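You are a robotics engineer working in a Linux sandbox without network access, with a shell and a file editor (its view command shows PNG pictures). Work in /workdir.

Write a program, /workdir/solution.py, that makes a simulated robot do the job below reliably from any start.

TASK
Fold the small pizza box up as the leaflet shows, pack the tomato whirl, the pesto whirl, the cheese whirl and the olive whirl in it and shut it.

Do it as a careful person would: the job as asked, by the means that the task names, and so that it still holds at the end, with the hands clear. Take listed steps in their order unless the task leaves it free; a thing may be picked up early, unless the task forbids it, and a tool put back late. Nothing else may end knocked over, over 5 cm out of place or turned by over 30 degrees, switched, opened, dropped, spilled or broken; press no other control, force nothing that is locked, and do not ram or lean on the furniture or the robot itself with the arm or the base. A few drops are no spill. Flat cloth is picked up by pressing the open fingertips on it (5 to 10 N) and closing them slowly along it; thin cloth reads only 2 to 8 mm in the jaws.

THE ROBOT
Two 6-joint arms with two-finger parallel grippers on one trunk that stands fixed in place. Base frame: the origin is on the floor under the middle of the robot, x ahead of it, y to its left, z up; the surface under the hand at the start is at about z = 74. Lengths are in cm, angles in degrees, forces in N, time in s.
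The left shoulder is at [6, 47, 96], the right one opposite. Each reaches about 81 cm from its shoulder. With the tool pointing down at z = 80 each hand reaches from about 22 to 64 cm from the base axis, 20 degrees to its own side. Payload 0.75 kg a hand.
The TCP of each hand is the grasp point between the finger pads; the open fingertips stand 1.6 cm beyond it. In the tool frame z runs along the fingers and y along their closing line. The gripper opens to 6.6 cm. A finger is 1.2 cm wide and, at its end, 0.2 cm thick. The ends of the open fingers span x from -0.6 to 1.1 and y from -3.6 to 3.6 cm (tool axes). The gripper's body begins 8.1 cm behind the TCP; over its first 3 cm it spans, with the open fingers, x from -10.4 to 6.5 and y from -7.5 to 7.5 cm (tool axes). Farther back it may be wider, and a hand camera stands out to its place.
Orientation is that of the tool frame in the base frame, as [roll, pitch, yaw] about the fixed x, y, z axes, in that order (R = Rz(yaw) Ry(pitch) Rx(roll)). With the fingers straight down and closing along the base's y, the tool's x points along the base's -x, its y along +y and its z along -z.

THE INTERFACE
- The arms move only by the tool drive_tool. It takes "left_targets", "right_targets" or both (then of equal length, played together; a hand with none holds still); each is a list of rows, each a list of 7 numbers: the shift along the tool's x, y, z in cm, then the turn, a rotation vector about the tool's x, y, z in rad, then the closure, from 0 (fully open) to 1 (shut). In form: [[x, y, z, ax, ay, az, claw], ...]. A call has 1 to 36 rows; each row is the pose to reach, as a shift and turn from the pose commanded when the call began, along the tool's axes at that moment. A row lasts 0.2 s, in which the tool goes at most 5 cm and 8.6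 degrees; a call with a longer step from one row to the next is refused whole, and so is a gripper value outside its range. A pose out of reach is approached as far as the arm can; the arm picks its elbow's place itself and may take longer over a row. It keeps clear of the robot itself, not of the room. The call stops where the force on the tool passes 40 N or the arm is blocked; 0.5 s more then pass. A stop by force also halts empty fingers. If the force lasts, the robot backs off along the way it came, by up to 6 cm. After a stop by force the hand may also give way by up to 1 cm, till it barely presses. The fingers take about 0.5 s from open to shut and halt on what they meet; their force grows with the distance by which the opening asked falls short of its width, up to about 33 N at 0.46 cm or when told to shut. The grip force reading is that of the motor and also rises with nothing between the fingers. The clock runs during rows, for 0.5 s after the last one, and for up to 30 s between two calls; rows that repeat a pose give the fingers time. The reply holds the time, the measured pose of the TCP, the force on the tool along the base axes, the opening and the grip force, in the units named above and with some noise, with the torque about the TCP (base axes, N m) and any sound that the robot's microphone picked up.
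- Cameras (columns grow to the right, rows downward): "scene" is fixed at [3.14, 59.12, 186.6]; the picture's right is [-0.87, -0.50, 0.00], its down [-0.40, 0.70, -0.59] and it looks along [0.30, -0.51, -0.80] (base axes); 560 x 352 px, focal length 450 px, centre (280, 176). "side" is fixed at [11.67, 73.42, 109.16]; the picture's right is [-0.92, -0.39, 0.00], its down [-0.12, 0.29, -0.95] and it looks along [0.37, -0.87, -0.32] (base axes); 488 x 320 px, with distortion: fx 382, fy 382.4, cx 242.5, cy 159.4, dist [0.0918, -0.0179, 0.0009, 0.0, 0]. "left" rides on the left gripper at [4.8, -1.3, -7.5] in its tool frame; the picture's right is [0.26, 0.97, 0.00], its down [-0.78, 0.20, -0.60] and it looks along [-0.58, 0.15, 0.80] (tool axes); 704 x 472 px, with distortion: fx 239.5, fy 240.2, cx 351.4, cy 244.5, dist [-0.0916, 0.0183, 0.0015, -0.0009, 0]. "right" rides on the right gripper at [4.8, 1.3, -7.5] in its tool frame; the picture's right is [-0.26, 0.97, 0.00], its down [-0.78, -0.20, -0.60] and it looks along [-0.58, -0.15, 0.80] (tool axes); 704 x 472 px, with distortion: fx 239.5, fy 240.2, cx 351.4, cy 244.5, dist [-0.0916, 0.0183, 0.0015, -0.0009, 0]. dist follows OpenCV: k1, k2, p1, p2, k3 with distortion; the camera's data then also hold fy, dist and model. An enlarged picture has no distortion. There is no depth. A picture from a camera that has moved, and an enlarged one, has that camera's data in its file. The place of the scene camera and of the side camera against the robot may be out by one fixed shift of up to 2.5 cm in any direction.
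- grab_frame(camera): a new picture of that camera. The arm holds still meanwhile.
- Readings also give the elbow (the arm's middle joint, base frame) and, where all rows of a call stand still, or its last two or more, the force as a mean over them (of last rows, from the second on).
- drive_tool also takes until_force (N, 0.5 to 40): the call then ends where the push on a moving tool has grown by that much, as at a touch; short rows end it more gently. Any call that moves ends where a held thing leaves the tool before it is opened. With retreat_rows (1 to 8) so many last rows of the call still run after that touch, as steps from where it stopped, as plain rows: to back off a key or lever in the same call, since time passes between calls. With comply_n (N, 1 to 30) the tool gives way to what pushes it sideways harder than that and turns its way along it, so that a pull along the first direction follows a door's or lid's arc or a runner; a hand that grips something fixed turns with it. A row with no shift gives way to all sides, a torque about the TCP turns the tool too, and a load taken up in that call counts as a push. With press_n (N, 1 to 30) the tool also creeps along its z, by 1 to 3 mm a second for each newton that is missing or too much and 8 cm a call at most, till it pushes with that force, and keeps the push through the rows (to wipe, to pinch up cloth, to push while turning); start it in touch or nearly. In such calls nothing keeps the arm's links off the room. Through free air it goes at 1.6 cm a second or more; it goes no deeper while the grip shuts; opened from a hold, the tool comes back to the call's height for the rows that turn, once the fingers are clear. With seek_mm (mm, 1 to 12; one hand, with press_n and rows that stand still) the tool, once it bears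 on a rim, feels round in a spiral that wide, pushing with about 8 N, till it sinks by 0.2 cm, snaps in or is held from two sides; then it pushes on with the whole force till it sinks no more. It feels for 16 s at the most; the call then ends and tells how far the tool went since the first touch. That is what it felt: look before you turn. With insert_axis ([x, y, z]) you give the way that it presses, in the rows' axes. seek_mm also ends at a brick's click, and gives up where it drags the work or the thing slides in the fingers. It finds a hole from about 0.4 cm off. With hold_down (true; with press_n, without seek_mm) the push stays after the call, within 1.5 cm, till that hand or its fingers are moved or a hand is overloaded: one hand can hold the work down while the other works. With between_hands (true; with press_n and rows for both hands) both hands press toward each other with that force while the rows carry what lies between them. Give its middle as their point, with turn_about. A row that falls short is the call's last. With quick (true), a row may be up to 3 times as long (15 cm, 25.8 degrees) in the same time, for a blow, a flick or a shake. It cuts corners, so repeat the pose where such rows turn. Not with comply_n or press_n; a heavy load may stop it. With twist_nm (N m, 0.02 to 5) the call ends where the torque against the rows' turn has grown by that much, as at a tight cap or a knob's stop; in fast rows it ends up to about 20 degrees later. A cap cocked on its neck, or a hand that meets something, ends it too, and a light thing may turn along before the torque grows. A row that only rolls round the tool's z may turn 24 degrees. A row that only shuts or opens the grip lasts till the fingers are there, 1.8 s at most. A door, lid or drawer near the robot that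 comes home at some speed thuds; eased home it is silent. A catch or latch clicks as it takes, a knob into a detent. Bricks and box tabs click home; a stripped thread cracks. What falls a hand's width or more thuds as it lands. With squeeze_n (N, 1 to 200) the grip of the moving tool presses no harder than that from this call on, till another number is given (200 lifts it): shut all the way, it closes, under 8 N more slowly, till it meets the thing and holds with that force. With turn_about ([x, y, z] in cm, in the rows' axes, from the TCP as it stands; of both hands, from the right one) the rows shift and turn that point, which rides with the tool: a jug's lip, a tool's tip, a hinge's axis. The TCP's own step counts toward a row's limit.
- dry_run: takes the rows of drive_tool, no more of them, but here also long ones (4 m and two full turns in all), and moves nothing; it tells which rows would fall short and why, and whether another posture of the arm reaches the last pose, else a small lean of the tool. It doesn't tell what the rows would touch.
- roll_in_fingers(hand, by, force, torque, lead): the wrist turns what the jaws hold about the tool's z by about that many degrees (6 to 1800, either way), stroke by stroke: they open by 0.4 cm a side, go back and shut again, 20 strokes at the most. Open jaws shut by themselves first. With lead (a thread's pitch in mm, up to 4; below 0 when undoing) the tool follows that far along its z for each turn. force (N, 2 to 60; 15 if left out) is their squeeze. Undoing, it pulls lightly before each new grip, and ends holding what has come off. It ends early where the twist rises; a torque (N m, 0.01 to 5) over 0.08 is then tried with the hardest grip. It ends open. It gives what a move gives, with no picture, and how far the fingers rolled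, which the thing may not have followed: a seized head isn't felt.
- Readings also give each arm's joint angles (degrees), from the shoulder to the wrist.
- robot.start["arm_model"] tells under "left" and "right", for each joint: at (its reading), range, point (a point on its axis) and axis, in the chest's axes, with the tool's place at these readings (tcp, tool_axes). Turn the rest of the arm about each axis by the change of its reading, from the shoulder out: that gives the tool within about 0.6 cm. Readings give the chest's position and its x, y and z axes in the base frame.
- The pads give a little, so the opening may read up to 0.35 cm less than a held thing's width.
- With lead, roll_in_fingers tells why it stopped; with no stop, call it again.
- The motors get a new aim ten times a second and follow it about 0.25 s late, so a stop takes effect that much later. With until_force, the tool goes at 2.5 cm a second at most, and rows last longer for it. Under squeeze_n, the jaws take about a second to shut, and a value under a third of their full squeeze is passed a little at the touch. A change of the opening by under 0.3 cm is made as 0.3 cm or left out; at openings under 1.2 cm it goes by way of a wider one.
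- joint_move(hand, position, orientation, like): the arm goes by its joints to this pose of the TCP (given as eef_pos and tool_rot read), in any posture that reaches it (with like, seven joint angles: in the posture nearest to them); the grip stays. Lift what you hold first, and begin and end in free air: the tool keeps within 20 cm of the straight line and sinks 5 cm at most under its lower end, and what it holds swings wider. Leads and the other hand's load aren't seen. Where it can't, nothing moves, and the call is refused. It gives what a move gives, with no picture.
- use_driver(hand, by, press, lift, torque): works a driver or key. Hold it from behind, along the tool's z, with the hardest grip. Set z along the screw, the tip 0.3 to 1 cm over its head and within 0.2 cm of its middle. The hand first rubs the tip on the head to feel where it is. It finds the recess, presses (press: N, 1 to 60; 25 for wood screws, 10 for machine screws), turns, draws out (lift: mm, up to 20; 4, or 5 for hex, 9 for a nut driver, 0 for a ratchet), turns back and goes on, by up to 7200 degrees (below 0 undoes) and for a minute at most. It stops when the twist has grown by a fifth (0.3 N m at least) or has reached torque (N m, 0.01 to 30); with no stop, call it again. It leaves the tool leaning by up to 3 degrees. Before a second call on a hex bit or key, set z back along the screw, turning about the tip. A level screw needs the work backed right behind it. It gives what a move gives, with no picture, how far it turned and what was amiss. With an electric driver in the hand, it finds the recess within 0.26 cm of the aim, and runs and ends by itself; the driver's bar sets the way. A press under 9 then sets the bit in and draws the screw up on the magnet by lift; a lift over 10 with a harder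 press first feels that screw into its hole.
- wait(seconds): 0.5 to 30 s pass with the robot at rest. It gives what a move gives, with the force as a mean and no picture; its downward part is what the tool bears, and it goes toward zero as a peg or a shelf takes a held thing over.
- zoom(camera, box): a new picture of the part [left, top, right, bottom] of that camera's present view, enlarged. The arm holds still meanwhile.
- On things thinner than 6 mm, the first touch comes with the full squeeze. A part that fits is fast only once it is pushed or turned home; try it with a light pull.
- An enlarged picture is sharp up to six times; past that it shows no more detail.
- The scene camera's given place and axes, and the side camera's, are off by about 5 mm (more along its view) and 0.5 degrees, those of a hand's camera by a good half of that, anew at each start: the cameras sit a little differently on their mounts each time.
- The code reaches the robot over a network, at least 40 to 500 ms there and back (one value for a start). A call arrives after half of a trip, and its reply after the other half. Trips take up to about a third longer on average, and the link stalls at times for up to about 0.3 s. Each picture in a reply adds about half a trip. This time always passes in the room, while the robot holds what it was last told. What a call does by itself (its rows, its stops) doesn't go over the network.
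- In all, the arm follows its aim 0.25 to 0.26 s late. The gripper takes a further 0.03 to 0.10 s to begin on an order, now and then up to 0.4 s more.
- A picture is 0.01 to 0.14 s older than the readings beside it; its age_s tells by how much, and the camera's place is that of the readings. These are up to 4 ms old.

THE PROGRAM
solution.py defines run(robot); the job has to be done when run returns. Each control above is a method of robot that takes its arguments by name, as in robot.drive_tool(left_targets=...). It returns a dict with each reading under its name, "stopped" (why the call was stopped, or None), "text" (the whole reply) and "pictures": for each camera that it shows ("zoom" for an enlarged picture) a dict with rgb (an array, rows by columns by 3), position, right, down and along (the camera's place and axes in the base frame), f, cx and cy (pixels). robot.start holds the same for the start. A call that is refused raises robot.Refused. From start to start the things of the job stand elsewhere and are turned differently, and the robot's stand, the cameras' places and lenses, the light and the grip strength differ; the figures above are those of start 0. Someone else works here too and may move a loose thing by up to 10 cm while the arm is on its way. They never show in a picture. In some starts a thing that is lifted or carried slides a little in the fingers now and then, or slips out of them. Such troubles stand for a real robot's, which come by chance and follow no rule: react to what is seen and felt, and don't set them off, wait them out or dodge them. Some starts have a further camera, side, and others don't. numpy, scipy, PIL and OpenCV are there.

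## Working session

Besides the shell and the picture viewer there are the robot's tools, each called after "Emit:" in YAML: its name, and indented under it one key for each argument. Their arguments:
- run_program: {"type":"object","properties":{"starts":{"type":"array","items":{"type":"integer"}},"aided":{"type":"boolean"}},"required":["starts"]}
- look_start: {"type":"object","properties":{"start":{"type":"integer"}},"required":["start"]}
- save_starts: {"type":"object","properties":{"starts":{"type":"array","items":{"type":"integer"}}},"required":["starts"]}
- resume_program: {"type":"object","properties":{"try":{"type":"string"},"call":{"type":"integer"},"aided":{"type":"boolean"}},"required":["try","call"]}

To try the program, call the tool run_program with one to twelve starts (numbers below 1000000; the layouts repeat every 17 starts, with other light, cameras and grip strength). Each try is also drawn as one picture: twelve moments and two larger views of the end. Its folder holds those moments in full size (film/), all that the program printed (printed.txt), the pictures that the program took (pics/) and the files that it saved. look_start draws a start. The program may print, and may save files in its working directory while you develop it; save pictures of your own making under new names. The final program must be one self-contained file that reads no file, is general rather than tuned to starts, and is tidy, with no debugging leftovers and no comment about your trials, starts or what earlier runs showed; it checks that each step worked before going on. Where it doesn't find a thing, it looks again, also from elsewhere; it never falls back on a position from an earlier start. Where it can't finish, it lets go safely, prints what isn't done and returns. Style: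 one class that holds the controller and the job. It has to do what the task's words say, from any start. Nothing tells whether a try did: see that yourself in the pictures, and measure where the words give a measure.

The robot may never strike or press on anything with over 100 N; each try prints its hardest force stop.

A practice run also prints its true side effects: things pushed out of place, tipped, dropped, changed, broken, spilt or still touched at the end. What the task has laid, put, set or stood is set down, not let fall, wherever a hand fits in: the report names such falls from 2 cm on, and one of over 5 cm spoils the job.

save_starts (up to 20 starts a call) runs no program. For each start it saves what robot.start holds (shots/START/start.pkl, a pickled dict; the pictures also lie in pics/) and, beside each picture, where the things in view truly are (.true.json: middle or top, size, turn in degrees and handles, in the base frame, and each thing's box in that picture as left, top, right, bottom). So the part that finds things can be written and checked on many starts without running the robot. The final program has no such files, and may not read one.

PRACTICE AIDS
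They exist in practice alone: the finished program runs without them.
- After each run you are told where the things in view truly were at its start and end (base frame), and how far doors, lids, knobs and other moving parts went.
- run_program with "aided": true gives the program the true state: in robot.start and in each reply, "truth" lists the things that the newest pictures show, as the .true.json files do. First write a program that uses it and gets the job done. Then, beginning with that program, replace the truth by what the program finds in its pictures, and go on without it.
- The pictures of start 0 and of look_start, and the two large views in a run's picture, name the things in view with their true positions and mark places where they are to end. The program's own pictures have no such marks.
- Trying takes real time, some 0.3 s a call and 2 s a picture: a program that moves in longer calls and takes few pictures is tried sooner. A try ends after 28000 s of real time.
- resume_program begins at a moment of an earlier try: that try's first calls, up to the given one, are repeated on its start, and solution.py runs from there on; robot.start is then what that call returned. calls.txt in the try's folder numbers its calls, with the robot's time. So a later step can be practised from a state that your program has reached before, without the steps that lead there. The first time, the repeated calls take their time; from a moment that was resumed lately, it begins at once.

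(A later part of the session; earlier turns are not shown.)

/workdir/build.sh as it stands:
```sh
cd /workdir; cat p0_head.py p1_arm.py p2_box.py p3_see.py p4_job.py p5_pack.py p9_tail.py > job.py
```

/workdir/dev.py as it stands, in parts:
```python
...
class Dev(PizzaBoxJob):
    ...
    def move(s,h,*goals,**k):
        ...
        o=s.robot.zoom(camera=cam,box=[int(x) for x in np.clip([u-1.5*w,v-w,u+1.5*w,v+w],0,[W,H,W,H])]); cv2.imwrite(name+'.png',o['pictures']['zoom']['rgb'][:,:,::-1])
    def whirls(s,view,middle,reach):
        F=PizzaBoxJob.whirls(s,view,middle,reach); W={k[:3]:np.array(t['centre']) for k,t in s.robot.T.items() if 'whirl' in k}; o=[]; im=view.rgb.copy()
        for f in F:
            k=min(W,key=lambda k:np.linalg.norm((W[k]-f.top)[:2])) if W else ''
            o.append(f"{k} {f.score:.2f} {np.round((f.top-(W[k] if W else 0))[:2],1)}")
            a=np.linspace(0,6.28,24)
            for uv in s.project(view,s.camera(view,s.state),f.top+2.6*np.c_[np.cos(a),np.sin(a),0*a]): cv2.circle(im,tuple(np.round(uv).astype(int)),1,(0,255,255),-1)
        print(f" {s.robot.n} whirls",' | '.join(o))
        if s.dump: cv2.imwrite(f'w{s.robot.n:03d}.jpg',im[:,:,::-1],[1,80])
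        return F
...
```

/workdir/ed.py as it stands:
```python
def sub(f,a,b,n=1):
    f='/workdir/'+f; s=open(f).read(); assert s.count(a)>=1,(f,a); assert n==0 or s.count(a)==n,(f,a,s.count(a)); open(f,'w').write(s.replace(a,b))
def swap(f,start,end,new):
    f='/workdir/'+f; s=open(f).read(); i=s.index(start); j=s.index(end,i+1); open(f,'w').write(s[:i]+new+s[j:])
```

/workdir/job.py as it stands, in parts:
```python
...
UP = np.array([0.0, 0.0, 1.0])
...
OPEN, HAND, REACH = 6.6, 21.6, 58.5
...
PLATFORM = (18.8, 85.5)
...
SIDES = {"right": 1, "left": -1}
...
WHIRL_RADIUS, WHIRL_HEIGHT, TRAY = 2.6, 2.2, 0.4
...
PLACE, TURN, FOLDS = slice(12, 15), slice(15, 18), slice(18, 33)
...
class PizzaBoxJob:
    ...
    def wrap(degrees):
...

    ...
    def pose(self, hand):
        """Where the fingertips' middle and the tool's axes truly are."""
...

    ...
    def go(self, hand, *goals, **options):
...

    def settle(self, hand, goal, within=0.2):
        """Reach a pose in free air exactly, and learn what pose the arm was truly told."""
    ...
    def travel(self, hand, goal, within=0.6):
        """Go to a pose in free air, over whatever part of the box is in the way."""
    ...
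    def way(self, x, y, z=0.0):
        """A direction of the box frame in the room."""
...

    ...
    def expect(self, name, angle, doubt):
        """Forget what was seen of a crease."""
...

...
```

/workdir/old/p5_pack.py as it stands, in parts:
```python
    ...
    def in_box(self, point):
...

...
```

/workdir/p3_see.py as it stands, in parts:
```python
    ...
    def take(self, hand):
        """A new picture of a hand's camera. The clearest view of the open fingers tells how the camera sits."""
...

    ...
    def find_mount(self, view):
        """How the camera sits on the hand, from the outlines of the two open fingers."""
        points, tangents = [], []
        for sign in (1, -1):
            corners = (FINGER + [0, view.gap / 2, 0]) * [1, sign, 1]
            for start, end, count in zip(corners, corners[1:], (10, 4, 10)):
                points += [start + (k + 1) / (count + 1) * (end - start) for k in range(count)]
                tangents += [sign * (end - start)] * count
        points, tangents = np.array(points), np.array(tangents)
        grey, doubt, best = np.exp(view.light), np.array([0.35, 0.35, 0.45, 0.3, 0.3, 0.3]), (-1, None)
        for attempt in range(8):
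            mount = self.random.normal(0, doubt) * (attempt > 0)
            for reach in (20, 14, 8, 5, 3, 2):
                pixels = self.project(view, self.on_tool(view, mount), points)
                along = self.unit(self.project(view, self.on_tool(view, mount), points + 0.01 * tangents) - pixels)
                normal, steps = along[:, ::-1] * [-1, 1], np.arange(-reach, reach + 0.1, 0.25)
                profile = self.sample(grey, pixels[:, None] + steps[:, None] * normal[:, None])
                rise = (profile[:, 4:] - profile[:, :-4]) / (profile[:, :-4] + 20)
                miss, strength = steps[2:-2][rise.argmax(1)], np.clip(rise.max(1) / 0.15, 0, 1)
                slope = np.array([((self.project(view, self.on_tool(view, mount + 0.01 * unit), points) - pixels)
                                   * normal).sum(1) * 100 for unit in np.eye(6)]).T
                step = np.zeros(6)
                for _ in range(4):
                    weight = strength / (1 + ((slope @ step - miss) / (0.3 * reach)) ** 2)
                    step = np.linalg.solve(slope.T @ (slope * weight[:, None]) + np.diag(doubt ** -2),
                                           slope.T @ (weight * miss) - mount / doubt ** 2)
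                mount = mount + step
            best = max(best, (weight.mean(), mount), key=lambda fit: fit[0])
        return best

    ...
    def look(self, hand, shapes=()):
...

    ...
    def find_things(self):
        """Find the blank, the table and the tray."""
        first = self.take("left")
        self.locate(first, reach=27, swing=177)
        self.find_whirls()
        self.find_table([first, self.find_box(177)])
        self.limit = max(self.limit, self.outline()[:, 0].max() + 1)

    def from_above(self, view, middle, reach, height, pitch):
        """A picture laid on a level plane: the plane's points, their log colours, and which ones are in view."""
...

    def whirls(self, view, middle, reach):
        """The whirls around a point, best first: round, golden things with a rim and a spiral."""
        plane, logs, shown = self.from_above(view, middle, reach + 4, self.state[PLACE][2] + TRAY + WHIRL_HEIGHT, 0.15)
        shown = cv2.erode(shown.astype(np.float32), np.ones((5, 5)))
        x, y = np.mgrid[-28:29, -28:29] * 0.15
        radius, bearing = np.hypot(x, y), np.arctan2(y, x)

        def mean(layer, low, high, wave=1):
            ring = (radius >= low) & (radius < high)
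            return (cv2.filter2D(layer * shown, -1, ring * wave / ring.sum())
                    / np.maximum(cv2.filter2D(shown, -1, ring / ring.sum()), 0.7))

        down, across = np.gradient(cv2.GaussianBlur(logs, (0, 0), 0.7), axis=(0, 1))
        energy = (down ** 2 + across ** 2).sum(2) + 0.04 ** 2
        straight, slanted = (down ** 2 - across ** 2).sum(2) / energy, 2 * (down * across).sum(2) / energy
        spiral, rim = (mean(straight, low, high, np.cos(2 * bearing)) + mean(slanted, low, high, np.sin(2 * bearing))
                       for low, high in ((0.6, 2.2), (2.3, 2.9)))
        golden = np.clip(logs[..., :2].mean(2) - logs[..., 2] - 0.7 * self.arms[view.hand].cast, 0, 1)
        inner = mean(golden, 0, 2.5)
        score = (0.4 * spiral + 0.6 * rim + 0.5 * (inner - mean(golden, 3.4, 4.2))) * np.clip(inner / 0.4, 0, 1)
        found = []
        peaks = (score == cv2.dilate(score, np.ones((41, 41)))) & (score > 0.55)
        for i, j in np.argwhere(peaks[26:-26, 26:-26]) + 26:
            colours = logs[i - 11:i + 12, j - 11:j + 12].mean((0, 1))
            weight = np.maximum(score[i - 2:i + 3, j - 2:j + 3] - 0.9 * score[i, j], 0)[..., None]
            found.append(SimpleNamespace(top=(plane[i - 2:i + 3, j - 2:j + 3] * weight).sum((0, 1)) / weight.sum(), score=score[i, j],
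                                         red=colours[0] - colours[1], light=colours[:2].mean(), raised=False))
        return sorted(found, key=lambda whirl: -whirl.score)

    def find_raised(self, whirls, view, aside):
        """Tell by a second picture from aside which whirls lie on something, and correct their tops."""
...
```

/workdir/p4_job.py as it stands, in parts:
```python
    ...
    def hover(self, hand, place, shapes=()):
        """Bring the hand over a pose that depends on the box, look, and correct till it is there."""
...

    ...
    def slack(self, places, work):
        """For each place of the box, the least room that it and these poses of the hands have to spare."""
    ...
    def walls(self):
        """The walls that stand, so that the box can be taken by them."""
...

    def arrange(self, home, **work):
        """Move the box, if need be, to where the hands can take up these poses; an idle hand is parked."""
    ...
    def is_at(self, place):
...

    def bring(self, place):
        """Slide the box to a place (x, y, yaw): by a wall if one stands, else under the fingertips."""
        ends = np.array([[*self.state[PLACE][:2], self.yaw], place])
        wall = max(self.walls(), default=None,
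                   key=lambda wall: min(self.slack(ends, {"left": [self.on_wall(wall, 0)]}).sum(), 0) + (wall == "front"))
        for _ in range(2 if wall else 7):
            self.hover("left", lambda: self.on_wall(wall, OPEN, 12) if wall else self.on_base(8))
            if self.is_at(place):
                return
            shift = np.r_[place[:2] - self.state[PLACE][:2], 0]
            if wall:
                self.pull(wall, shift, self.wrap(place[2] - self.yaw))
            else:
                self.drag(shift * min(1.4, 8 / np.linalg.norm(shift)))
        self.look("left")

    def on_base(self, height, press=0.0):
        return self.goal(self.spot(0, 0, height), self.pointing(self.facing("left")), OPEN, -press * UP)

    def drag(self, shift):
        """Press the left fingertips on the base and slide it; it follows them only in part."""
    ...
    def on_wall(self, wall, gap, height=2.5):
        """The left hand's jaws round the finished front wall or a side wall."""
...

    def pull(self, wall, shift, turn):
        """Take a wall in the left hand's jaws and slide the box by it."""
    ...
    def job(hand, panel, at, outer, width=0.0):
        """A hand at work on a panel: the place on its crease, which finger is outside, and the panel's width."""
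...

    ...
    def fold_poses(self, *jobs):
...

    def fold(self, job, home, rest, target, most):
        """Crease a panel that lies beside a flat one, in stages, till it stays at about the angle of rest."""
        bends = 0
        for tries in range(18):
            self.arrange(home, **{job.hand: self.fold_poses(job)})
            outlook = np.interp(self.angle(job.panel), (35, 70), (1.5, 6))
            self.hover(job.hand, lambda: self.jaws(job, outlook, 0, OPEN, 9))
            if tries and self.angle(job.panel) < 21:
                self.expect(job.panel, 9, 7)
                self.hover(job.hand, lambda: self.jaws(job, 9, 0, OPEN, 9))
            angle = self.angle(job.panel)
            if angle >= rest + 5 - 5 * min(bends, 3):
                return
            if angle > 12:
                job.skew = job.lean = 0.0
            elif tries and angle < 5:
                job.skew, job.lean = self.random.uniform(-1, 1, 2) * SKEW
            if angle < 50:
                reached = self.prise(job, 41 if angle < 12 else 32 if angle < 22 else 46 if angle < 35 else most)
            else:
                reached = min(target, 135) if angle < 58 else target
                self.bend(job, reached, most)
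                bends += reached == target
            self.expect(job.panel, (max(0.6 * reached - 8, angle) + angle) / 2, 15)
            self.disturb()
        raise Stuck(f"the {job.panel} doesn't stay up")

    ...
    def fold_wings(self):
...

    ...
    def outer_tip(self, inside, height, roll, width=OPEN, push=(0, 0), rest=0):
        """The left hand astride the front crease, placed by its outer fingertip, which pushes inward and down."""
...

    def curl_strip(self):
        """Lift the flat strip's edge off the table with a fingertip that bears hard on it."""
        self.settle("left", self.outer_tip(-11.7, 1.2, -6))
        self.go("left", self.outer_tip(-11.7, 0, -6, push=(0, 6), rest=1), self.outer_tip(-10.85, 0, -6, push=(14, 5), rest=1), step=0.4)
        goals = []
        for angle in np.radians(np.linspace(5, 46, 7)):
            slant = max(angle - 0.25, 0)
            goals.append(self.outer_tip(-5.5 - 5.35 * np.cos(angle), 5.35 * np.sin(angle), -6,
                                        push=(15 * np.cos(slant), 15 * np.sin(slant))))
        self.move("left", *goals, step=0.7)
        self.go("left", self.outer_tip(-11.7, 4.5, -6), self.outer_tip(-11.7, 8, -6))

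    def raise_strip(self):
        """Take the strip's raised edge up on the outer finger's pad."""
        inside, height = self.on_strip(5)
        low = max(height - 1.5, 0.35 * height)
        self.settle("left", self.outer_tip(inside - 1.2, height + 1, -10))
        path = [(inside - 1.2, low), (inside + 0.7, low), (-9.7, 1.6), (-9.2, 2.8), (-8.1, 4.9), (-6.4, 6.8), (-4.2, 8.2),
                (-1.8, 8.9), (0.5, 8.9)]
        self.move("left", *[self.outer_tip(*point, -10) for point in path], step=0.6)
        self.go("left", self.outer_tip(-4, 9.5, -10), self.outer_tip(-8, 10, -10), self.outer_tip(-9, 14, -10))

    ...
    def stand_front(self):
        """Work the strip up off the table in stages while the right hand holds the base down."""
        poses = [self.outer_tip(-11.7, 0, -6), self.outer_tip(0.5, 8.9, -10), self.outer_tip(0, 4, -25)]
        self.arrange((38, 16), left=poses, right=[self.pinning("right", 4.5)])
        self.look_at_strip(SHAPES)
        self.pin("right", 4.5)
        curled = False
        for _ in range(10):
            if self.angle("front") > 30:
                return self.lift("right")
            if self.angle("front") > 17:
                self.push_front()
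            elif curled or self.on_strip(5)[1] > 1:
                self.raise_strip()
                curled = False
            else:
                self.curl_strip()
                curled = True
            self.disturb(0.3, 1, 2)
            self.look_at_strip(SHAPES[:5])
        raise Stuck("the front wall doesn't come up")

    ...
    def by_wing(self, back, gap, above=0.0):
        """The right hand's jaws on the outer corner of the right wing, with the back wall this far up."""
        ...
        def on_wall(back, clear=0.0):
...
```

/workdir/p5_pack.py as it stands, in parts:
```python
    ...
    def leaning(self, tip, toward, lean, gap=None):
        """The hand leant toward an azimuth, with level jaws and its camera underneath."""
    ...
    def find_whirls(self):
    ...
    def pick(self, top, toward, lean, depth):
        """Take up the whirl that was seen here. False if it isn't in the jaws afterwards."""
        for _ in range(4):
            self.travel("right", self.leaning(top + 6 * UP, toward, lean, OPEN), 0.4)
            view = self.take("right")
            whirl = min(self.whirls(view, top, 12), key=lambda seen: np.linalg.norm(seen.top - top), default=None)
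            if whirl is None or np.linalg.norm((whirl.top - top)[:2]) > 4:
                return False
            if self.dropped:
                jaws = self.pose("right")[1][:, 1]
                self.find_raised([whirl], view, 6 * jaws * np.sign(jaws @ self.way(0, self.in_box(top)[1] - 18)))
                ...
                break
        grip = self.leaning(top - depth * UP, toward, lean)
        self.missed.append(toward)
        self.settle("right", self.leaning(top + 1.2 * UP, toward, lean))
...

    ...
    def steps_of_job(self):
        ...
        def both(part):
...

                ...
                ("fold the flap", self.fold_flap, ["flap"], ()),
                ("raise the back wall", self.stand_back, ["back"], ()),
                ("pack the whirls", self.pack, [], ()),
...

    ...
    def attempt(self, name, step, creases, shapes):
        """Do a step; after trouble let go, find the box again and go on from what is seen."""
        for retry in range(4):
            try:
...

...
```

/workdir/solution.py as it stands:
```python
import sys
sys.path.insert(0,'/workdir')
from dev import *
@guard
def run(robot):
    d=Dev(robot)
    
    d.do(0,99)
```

View /workdir/pics/m.png

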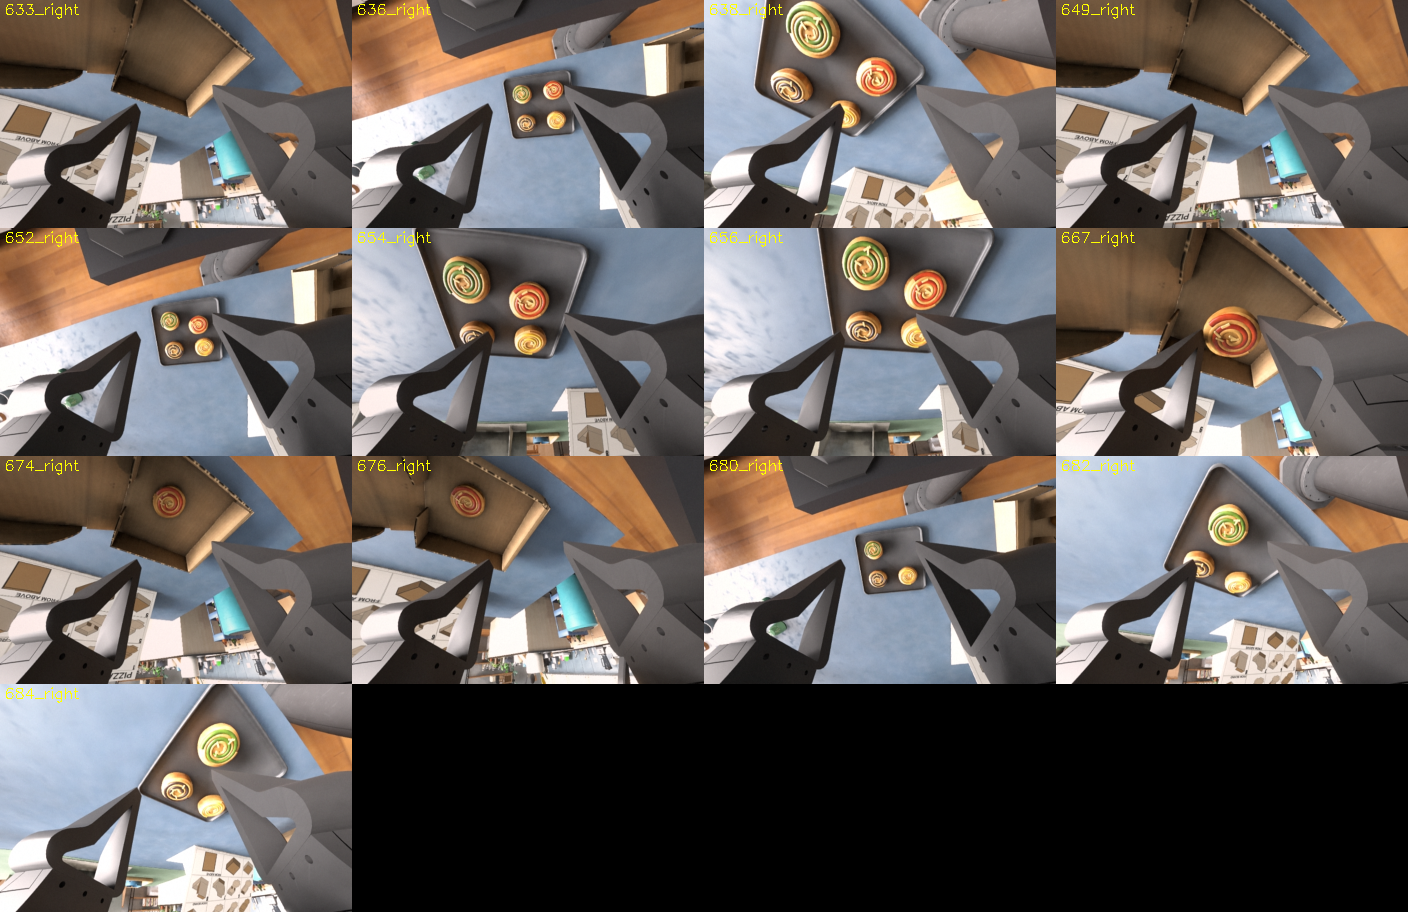

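```bash
cd /workdir && python3 - <<'E'
from ed import *
swap('p5_pack.py','''        for _ in range(4):
            self.travel("right", self.leaning(top + 6 * UP''','''        grip = self.leaning(top - depth * UP, toward, lean)
        self.missed''','''        near = False
        for _ in range(6):
            self.travel("right", self.leaning(top + (1.3 if near else 6) * UP, toward, lean, OPEN), 0.4)
            view = self.take("right")
            whirl = min(self.whirls(view, top, 12), key=lambda seen: np.linalg.norm(seen.top - top), default=None)
            if whirl is None or np.linalg.norm((whirl.top - top)[:2]) > 4:
                return False
            if self.dropped and not near:
                jaws = self.pose("right")[1][:, 1]
                self.find_raised([whirl], view, 6 * jaws * np.sign(jaws @ self.way(0, self.in_box(top)[1] - 18)))
            off, top = np.linalg.norm(whirl.top - top), whirl.top
            if near and off < 1:
                break
            near = off < 1.5
        else:
            return False
''')
sub('p5_pack.py','min(self.whirls(view, top, 12), key=','min(self.whirls(view, top, 12, top[2] if near else None), key=')
sub('p3_see.py','''    def whirls(self, view, middle, reach):
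        """The whirls around a point, best first: round, golden things with a rim and a spiral."""
        plane, logs, shown = self.from_above(view, middle, reach + 4, self.state[PLACE][2] + TRAY + WHIRL_HEIGHT, 0.15)
''','''    def whirls(self, view, middle, reach, height=None):
        """The whirls around a point, best first: round, golden things with a rim and a spiral."""
        height = height or self.state[PLACE][2] + TRAY + WHIRL_HEIGHT
        plane, logs, shown = self.from_above(view, middle, reach + 4, height, 0.15)
''')
sub('dev.py','''    def whirls(s,view,middle,reach):
        F=PizzaBoxJob.whirls(s,view,middle,reach)''','''    def whirls(s,view,middle,reach,height=None):
        F=PizzaBoxJob.whirls(s,view,middle,reach,height)''')
sub('p5_pack.py','for retry in range(4):','for retry in range(6):')
sub('p5_pack.py','self.stand_back, ["back"], ())','self.stand_back, ["back"] + both("wing"), ())')
sub('p4_job.py','''        self.find_whirls()
        poses = [self.by_wing(0, 0)''','''        if min(self.angle(f"{side} wing") for side in SIDES) < 70:
            self.fold_wings()
        self.find_whirls()
        poses = [self.by_wing(0, 0)''')
# bring
swap('p4_job.py','    def bring(self, place):','    def on_base(','''    def handle(self, place):
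        """The wall by which the left hand best slides the box to a place, if it can get at any."""
        def merit(wall):
            return min(self.slack(ends, {"left": [self.on_wall(wall, 0)]}).sum(), 0) + (wall == "front")

        ends = np.array([[*self.state[PLACE][:2], self.yaw], place])
        return max([wall for wall in self.walls() if self.on_wall(wall, 0).tip[0] > PLATFORM[0] + 6.5],
                   key=merit, default=None)

    def bring(self, place):
        """Slide the box to a place (x, y, yaw): by a wall if one stands, else under the fingertips."""
        def above():
            return self.on_wall(self.handle(place), OPEN, 12) if self.handle(place) else self.on_base(8)

        pulls = 0
        for _ in range(7):
            self.hover("left", above)
            if self.is_at(place) or pulls == 2:
                return
            wall, shift = self.handle(place), np.r_[place[:2] - self.state[PLACE][:2], 0]
            if wall:
                self.pull(wall, shift, self.wrap(place[2] - self.yaw))
                pulls += 1
            else:
                self.drag(shift * min(1.4, 8 / np.linalg.norm(shift)))
        self.look("left")

''')
# fold: loosen again after arranging
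sub('p4_job.py','''            self.arrange(home, **{job.hand: self.fold_poses(job)})
            outlook = np.interp(self.angle(job.panel), (35, 70), (1.5, 6))
            self.hover(job.hand, lambda: self.jaws(job, outlook, 0, OPEN, 9))
            if tries and self.angle(job.panel) < 21:
''','''            guess = self.angle(job.panel)
            self.arrange(home, **{job.hand: self.fold_poses(job)})
            touched = tries or guess > 5
            if touched:
                self.expect(job.panel, guess, 15)
            self.hover(job.hand, lambda: self.jaws(job, np.interp(guess, (35, 70), (1.5, 6)), 0, OPEN, 9))
            if touched and self.angle(job.panel) < 21:
''')
# curl
swap('p4_job.py','    def curl_strip(self):','    def raise_strip','''    def curl_strip(self, press):
        """Lift the flat strip's edge off the table with a fingertip that bears hard on it. False if it jams."""
        self.settle("left", self.outer_tip(-11.7, 1.2, -6))
        free = self.move("left", self.outer_tip(-11.7, 0, -6, push=(0, press + 1), rest=1),
                         self.outer_tip(-10.85, 0, -6, push=(14, press), rest=1), step=0.4)
        goals = []
        for angle in np.radians(np.linspace(5, 46, 7)):
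            slant = max(angle - 0.25, 0)
            goals.append(self.outer_tip(-5.5 - 5.35 * np.cos(angle), 5.35 * np.sin(angle), -6,
                                        push=(15 * np.cos(slant), 15 * np.sin(slant))))
        if free:
            self.move("left", *goals, step=0.7)
        self.go("left", self.outer_tip(-11.7, 4.5, -6), self.outer_tip(-11.7, 8, -6))
        return free

''')
sub('p4_job.py','''        curled = False
        for _ in range(10):''','''        curled, press = False, 4
        for _ in range(12):''')
sub('p4_job.py','''                self.curl_strip()
                curled = True
''','''                curled = self.curl_strip(press)
                press += 1 if curled else -3
''')
E
./go 10 10 091_start46/s9; sed -n '/def stand_front/,/doesn.t come up/p' p4_job.py
```

```text
call 658
    def stand_front(self):
        """Work the strip up off the table in stages while the right hand holds the base down."""
        poses = [self.outer_tip(-11.7, 0, -6), self.outer_tip(0.5, 8.9, -10), self.outer_tip(0, 4, -25)]
        self.arrange((38, 16), left=poses, right=[self.pinning("right", 4.5)])
        self.look_at_strip(SHAPES)
        self.pin("right", 4.5)
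        curled, press = False, 4
        for _ in range(12):
            if self.angle("front") > 30:
                return self.lift("right")
            if self.angle("front") > 17:
                self.push_front()
            elif curled or self.on_strip(5)[1] > 1:
                self.raise_strip()
                curled = False
            else:
                curled = self.curl_strip(press)
                press += 1 if curled else -3
            self.disturb(0.3, 1, 2)
            self.look_at_strip(SHAPES[:5])
        raise Stuck("the front wall doesn't come up")
```

```bash
cd /workdir && cat solution.py | head -50 && ls && wc -l p*.py job.py
```

```text
import sys
sys.path.insert(0,'/workdir')
from dev import *
@guard
def run(robot):
    d=Dev(robot,'091_start46/s9.pkl')
    
    d.do(10,10)
__pycache__
an.py
an2.py
an3.py
build.sh
dev.py
e1.py
e2.py
e3.py
e4.py
e5.py
ed.py
ev.py
fl
go
gx
job.py
jumps.py
lg
lg2
mis.py
mont.py
old
outl.npy
p0_head.py
p1_arm.py
p2_box.py
p3_see.py
p4_job.py
p5_pack.py
p9_tail.py
pics
ps.py
rl
runs
shots
sm
solution.py
st
start0
t1.py
t2.py
t3.py
t4.py
t5.py
t6.py
t7.py
t8.py
wv.py
   120 p0_head.py
   223 p1_arm.py
    99 p2_box.py
   369 p3_see.py
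   703 p4_job.py
   233 p5_pack.py
     3 p9_tail.py
    21 ps.py
  1750 job.py
  3521 total
```

Emit:
resume_program:
  try: "091_start46"
  call: 658
  aided: true

```text
start 46: the program ran to its end; ended at 1452 s after 121 calls; force stops 0; side effects: none; picture: runs/098_start46/film.png
truly, at the start (base frame, cm): small pizza box middle [49.4, 20.4, 74.1], turned 172.0 degrees; tomato whirl middle [40.5, -30.3, 75.5], turned -88.0 degrees; small pizza box inside top [49.4, 20.2, 74.3], turned 172.0 degrees; pesto whirl middle [40.7, -38.9, 75.5], turned -18.0 degrees; cheese whirl middle [49.1, -30.0, 75.5], turned 52.0 degrees; olive whirl middle [49.3, -38.6, 75.5], turned 122.0 degrees; small pizza box right lid wing middle [36.6, -0.2, 74.1], turned to 0.0 degrees (shut 90.0, open 0.0); small pizza box right back ear middle [37.2, 10.9, 74.1], turned to 0.0 degrees (shut 90.0, open 0.0); small pizza box lid middle [46.2, -1.3, 74.1], turned to 0.0 degrees (shut 90.0, open 0.0); small pizza box lid flap middle [44.7, -11.5, 74.1], turned to 0.0 degrees (shut 90.0, open 0.0); small pizza box back wall middle [47.8, 9.2, 74.1], turned to -0.0 degrees (shut 90.0, open 0.0); small pizza box right side middle [38.8, 21.9, 74.1], turned to -0.0 degrees (shut 90.0, open 0.0); small baking tray middle [44.9, -34.4, 74.5], turned -88.0 degrees; small pizza box left lid wing middle [55.7, -3.1, 74.1], turned to 0.0 degrees (shut 90.0, open 0.0); small pizza box left back ear middle [58.4, 7.7, 74.1], turned to 0.0 degrees (shut 90.0, open 0.0); small pizza box right front ear middle [40.5, 33.0, 74.1], turned to -0.0 degrees (shut 90.0, open 0.0)
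truly, at the end (base frame, cm): small pizza box middle [38.1, 7.0, 74.1], turned -178.0 degrees; tomato whirl middle [36.0, 4.9, 75.4], turned -32.0 degrees; small pizza box inside top [38.1, 6.9, 74.3], turned -178.0 degrees; pesto whirl middle [42.9, 4.8, 75.4], turned -64.0 degrees; cheese whirl middle [36.4, 10.5, 75.4], turned 75.0 degrees; olive whirl middle [42.4, 11.3, 75.4], turned 127.0 degrees; small pizza box right side middle [29.9, 6.7, 76.7], turned to 88.8 degrees (shut 90.0, open 0.0); small pizza box right back ear middle [33.0, -1.4, 76.8], turned to 91.8 degrees (shut 90.0, open 0.0); small pizza box wall top middle [37.8, 15.4, 79.3], turned to 83.6 degrees (shut 90.0, open 0.0); small pizza box left back ear middle [43.8, -1.5, 76.8], turned to 82.8 degrees (shut 90.0, open 0.0); small pizza box inner wall middle [37.8, 15.0, 76.8], turned to 95.5 degrees (shut 90.0, open 0.0); small pizza box left side middle [46.3, 7.3, 76.7], turned to 88.9 degrees (shut 90.0, open 0.0); small pizza box right front ear middle [32.5, 15.2, 76.8], turned to 89.6 degrees (shut 90.0, open 0.0); small pizza box front wall middle [37.8, 15.7, 76.7], turned to 89.5 degrees (shut 90.0, open 0.0); small pizza box back wall middle [38.5, -3.9, 75.4], turned to 28.7 degrees (shut 90.0, open 0.0); small pizza box right lid wing middle [31.1, -13.0, 82.3], turned to 89.5 degrees (shut 90.0, open 0.0)
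truly, parts that move: small pizza box right lid wing turns from 90 (shut) to 0 (open) degrees: 0 at the start, 0 to 89.5 on the way, 89.5 at the end; small pizza box right back ear turns from 90 (shut) to 0 (open) degrees: 0 at the start, 0 to 91.8 on the way, 91.8 at the end; small pizza box lid turns from 90 (shut) to 0 (open) degrees: 0 at the start, -0.9 to 0 on the way, -0.9 at the end; small pizza box lid flap turns from 90 (shut) to 0 (open) degrees: 0 at the start, 0 to 59.5 on the way, 59.5 at the end; small pizza box back wall turns from 90 (shut) to 0 (open) degrees: -0 at the start, -0 to 32.2 on the way, 28.7 at the end; small pizza box right side turns from 90 (shut) to 0 (open) degrees: -0 at the start, -0 to 89.3 on the way, 88.8 at the end; small pizza box left lid wing turns from 90 (shut) to 0 (open) degrees: 0 at the start, 0 to 92.8 on the way, 92.7 at the end; small pizza box left back ear turns from 90 (shut) to 0 (open) degrees: 0 at the start, 0 to 93.6 on the way, 82.8 at the end
```

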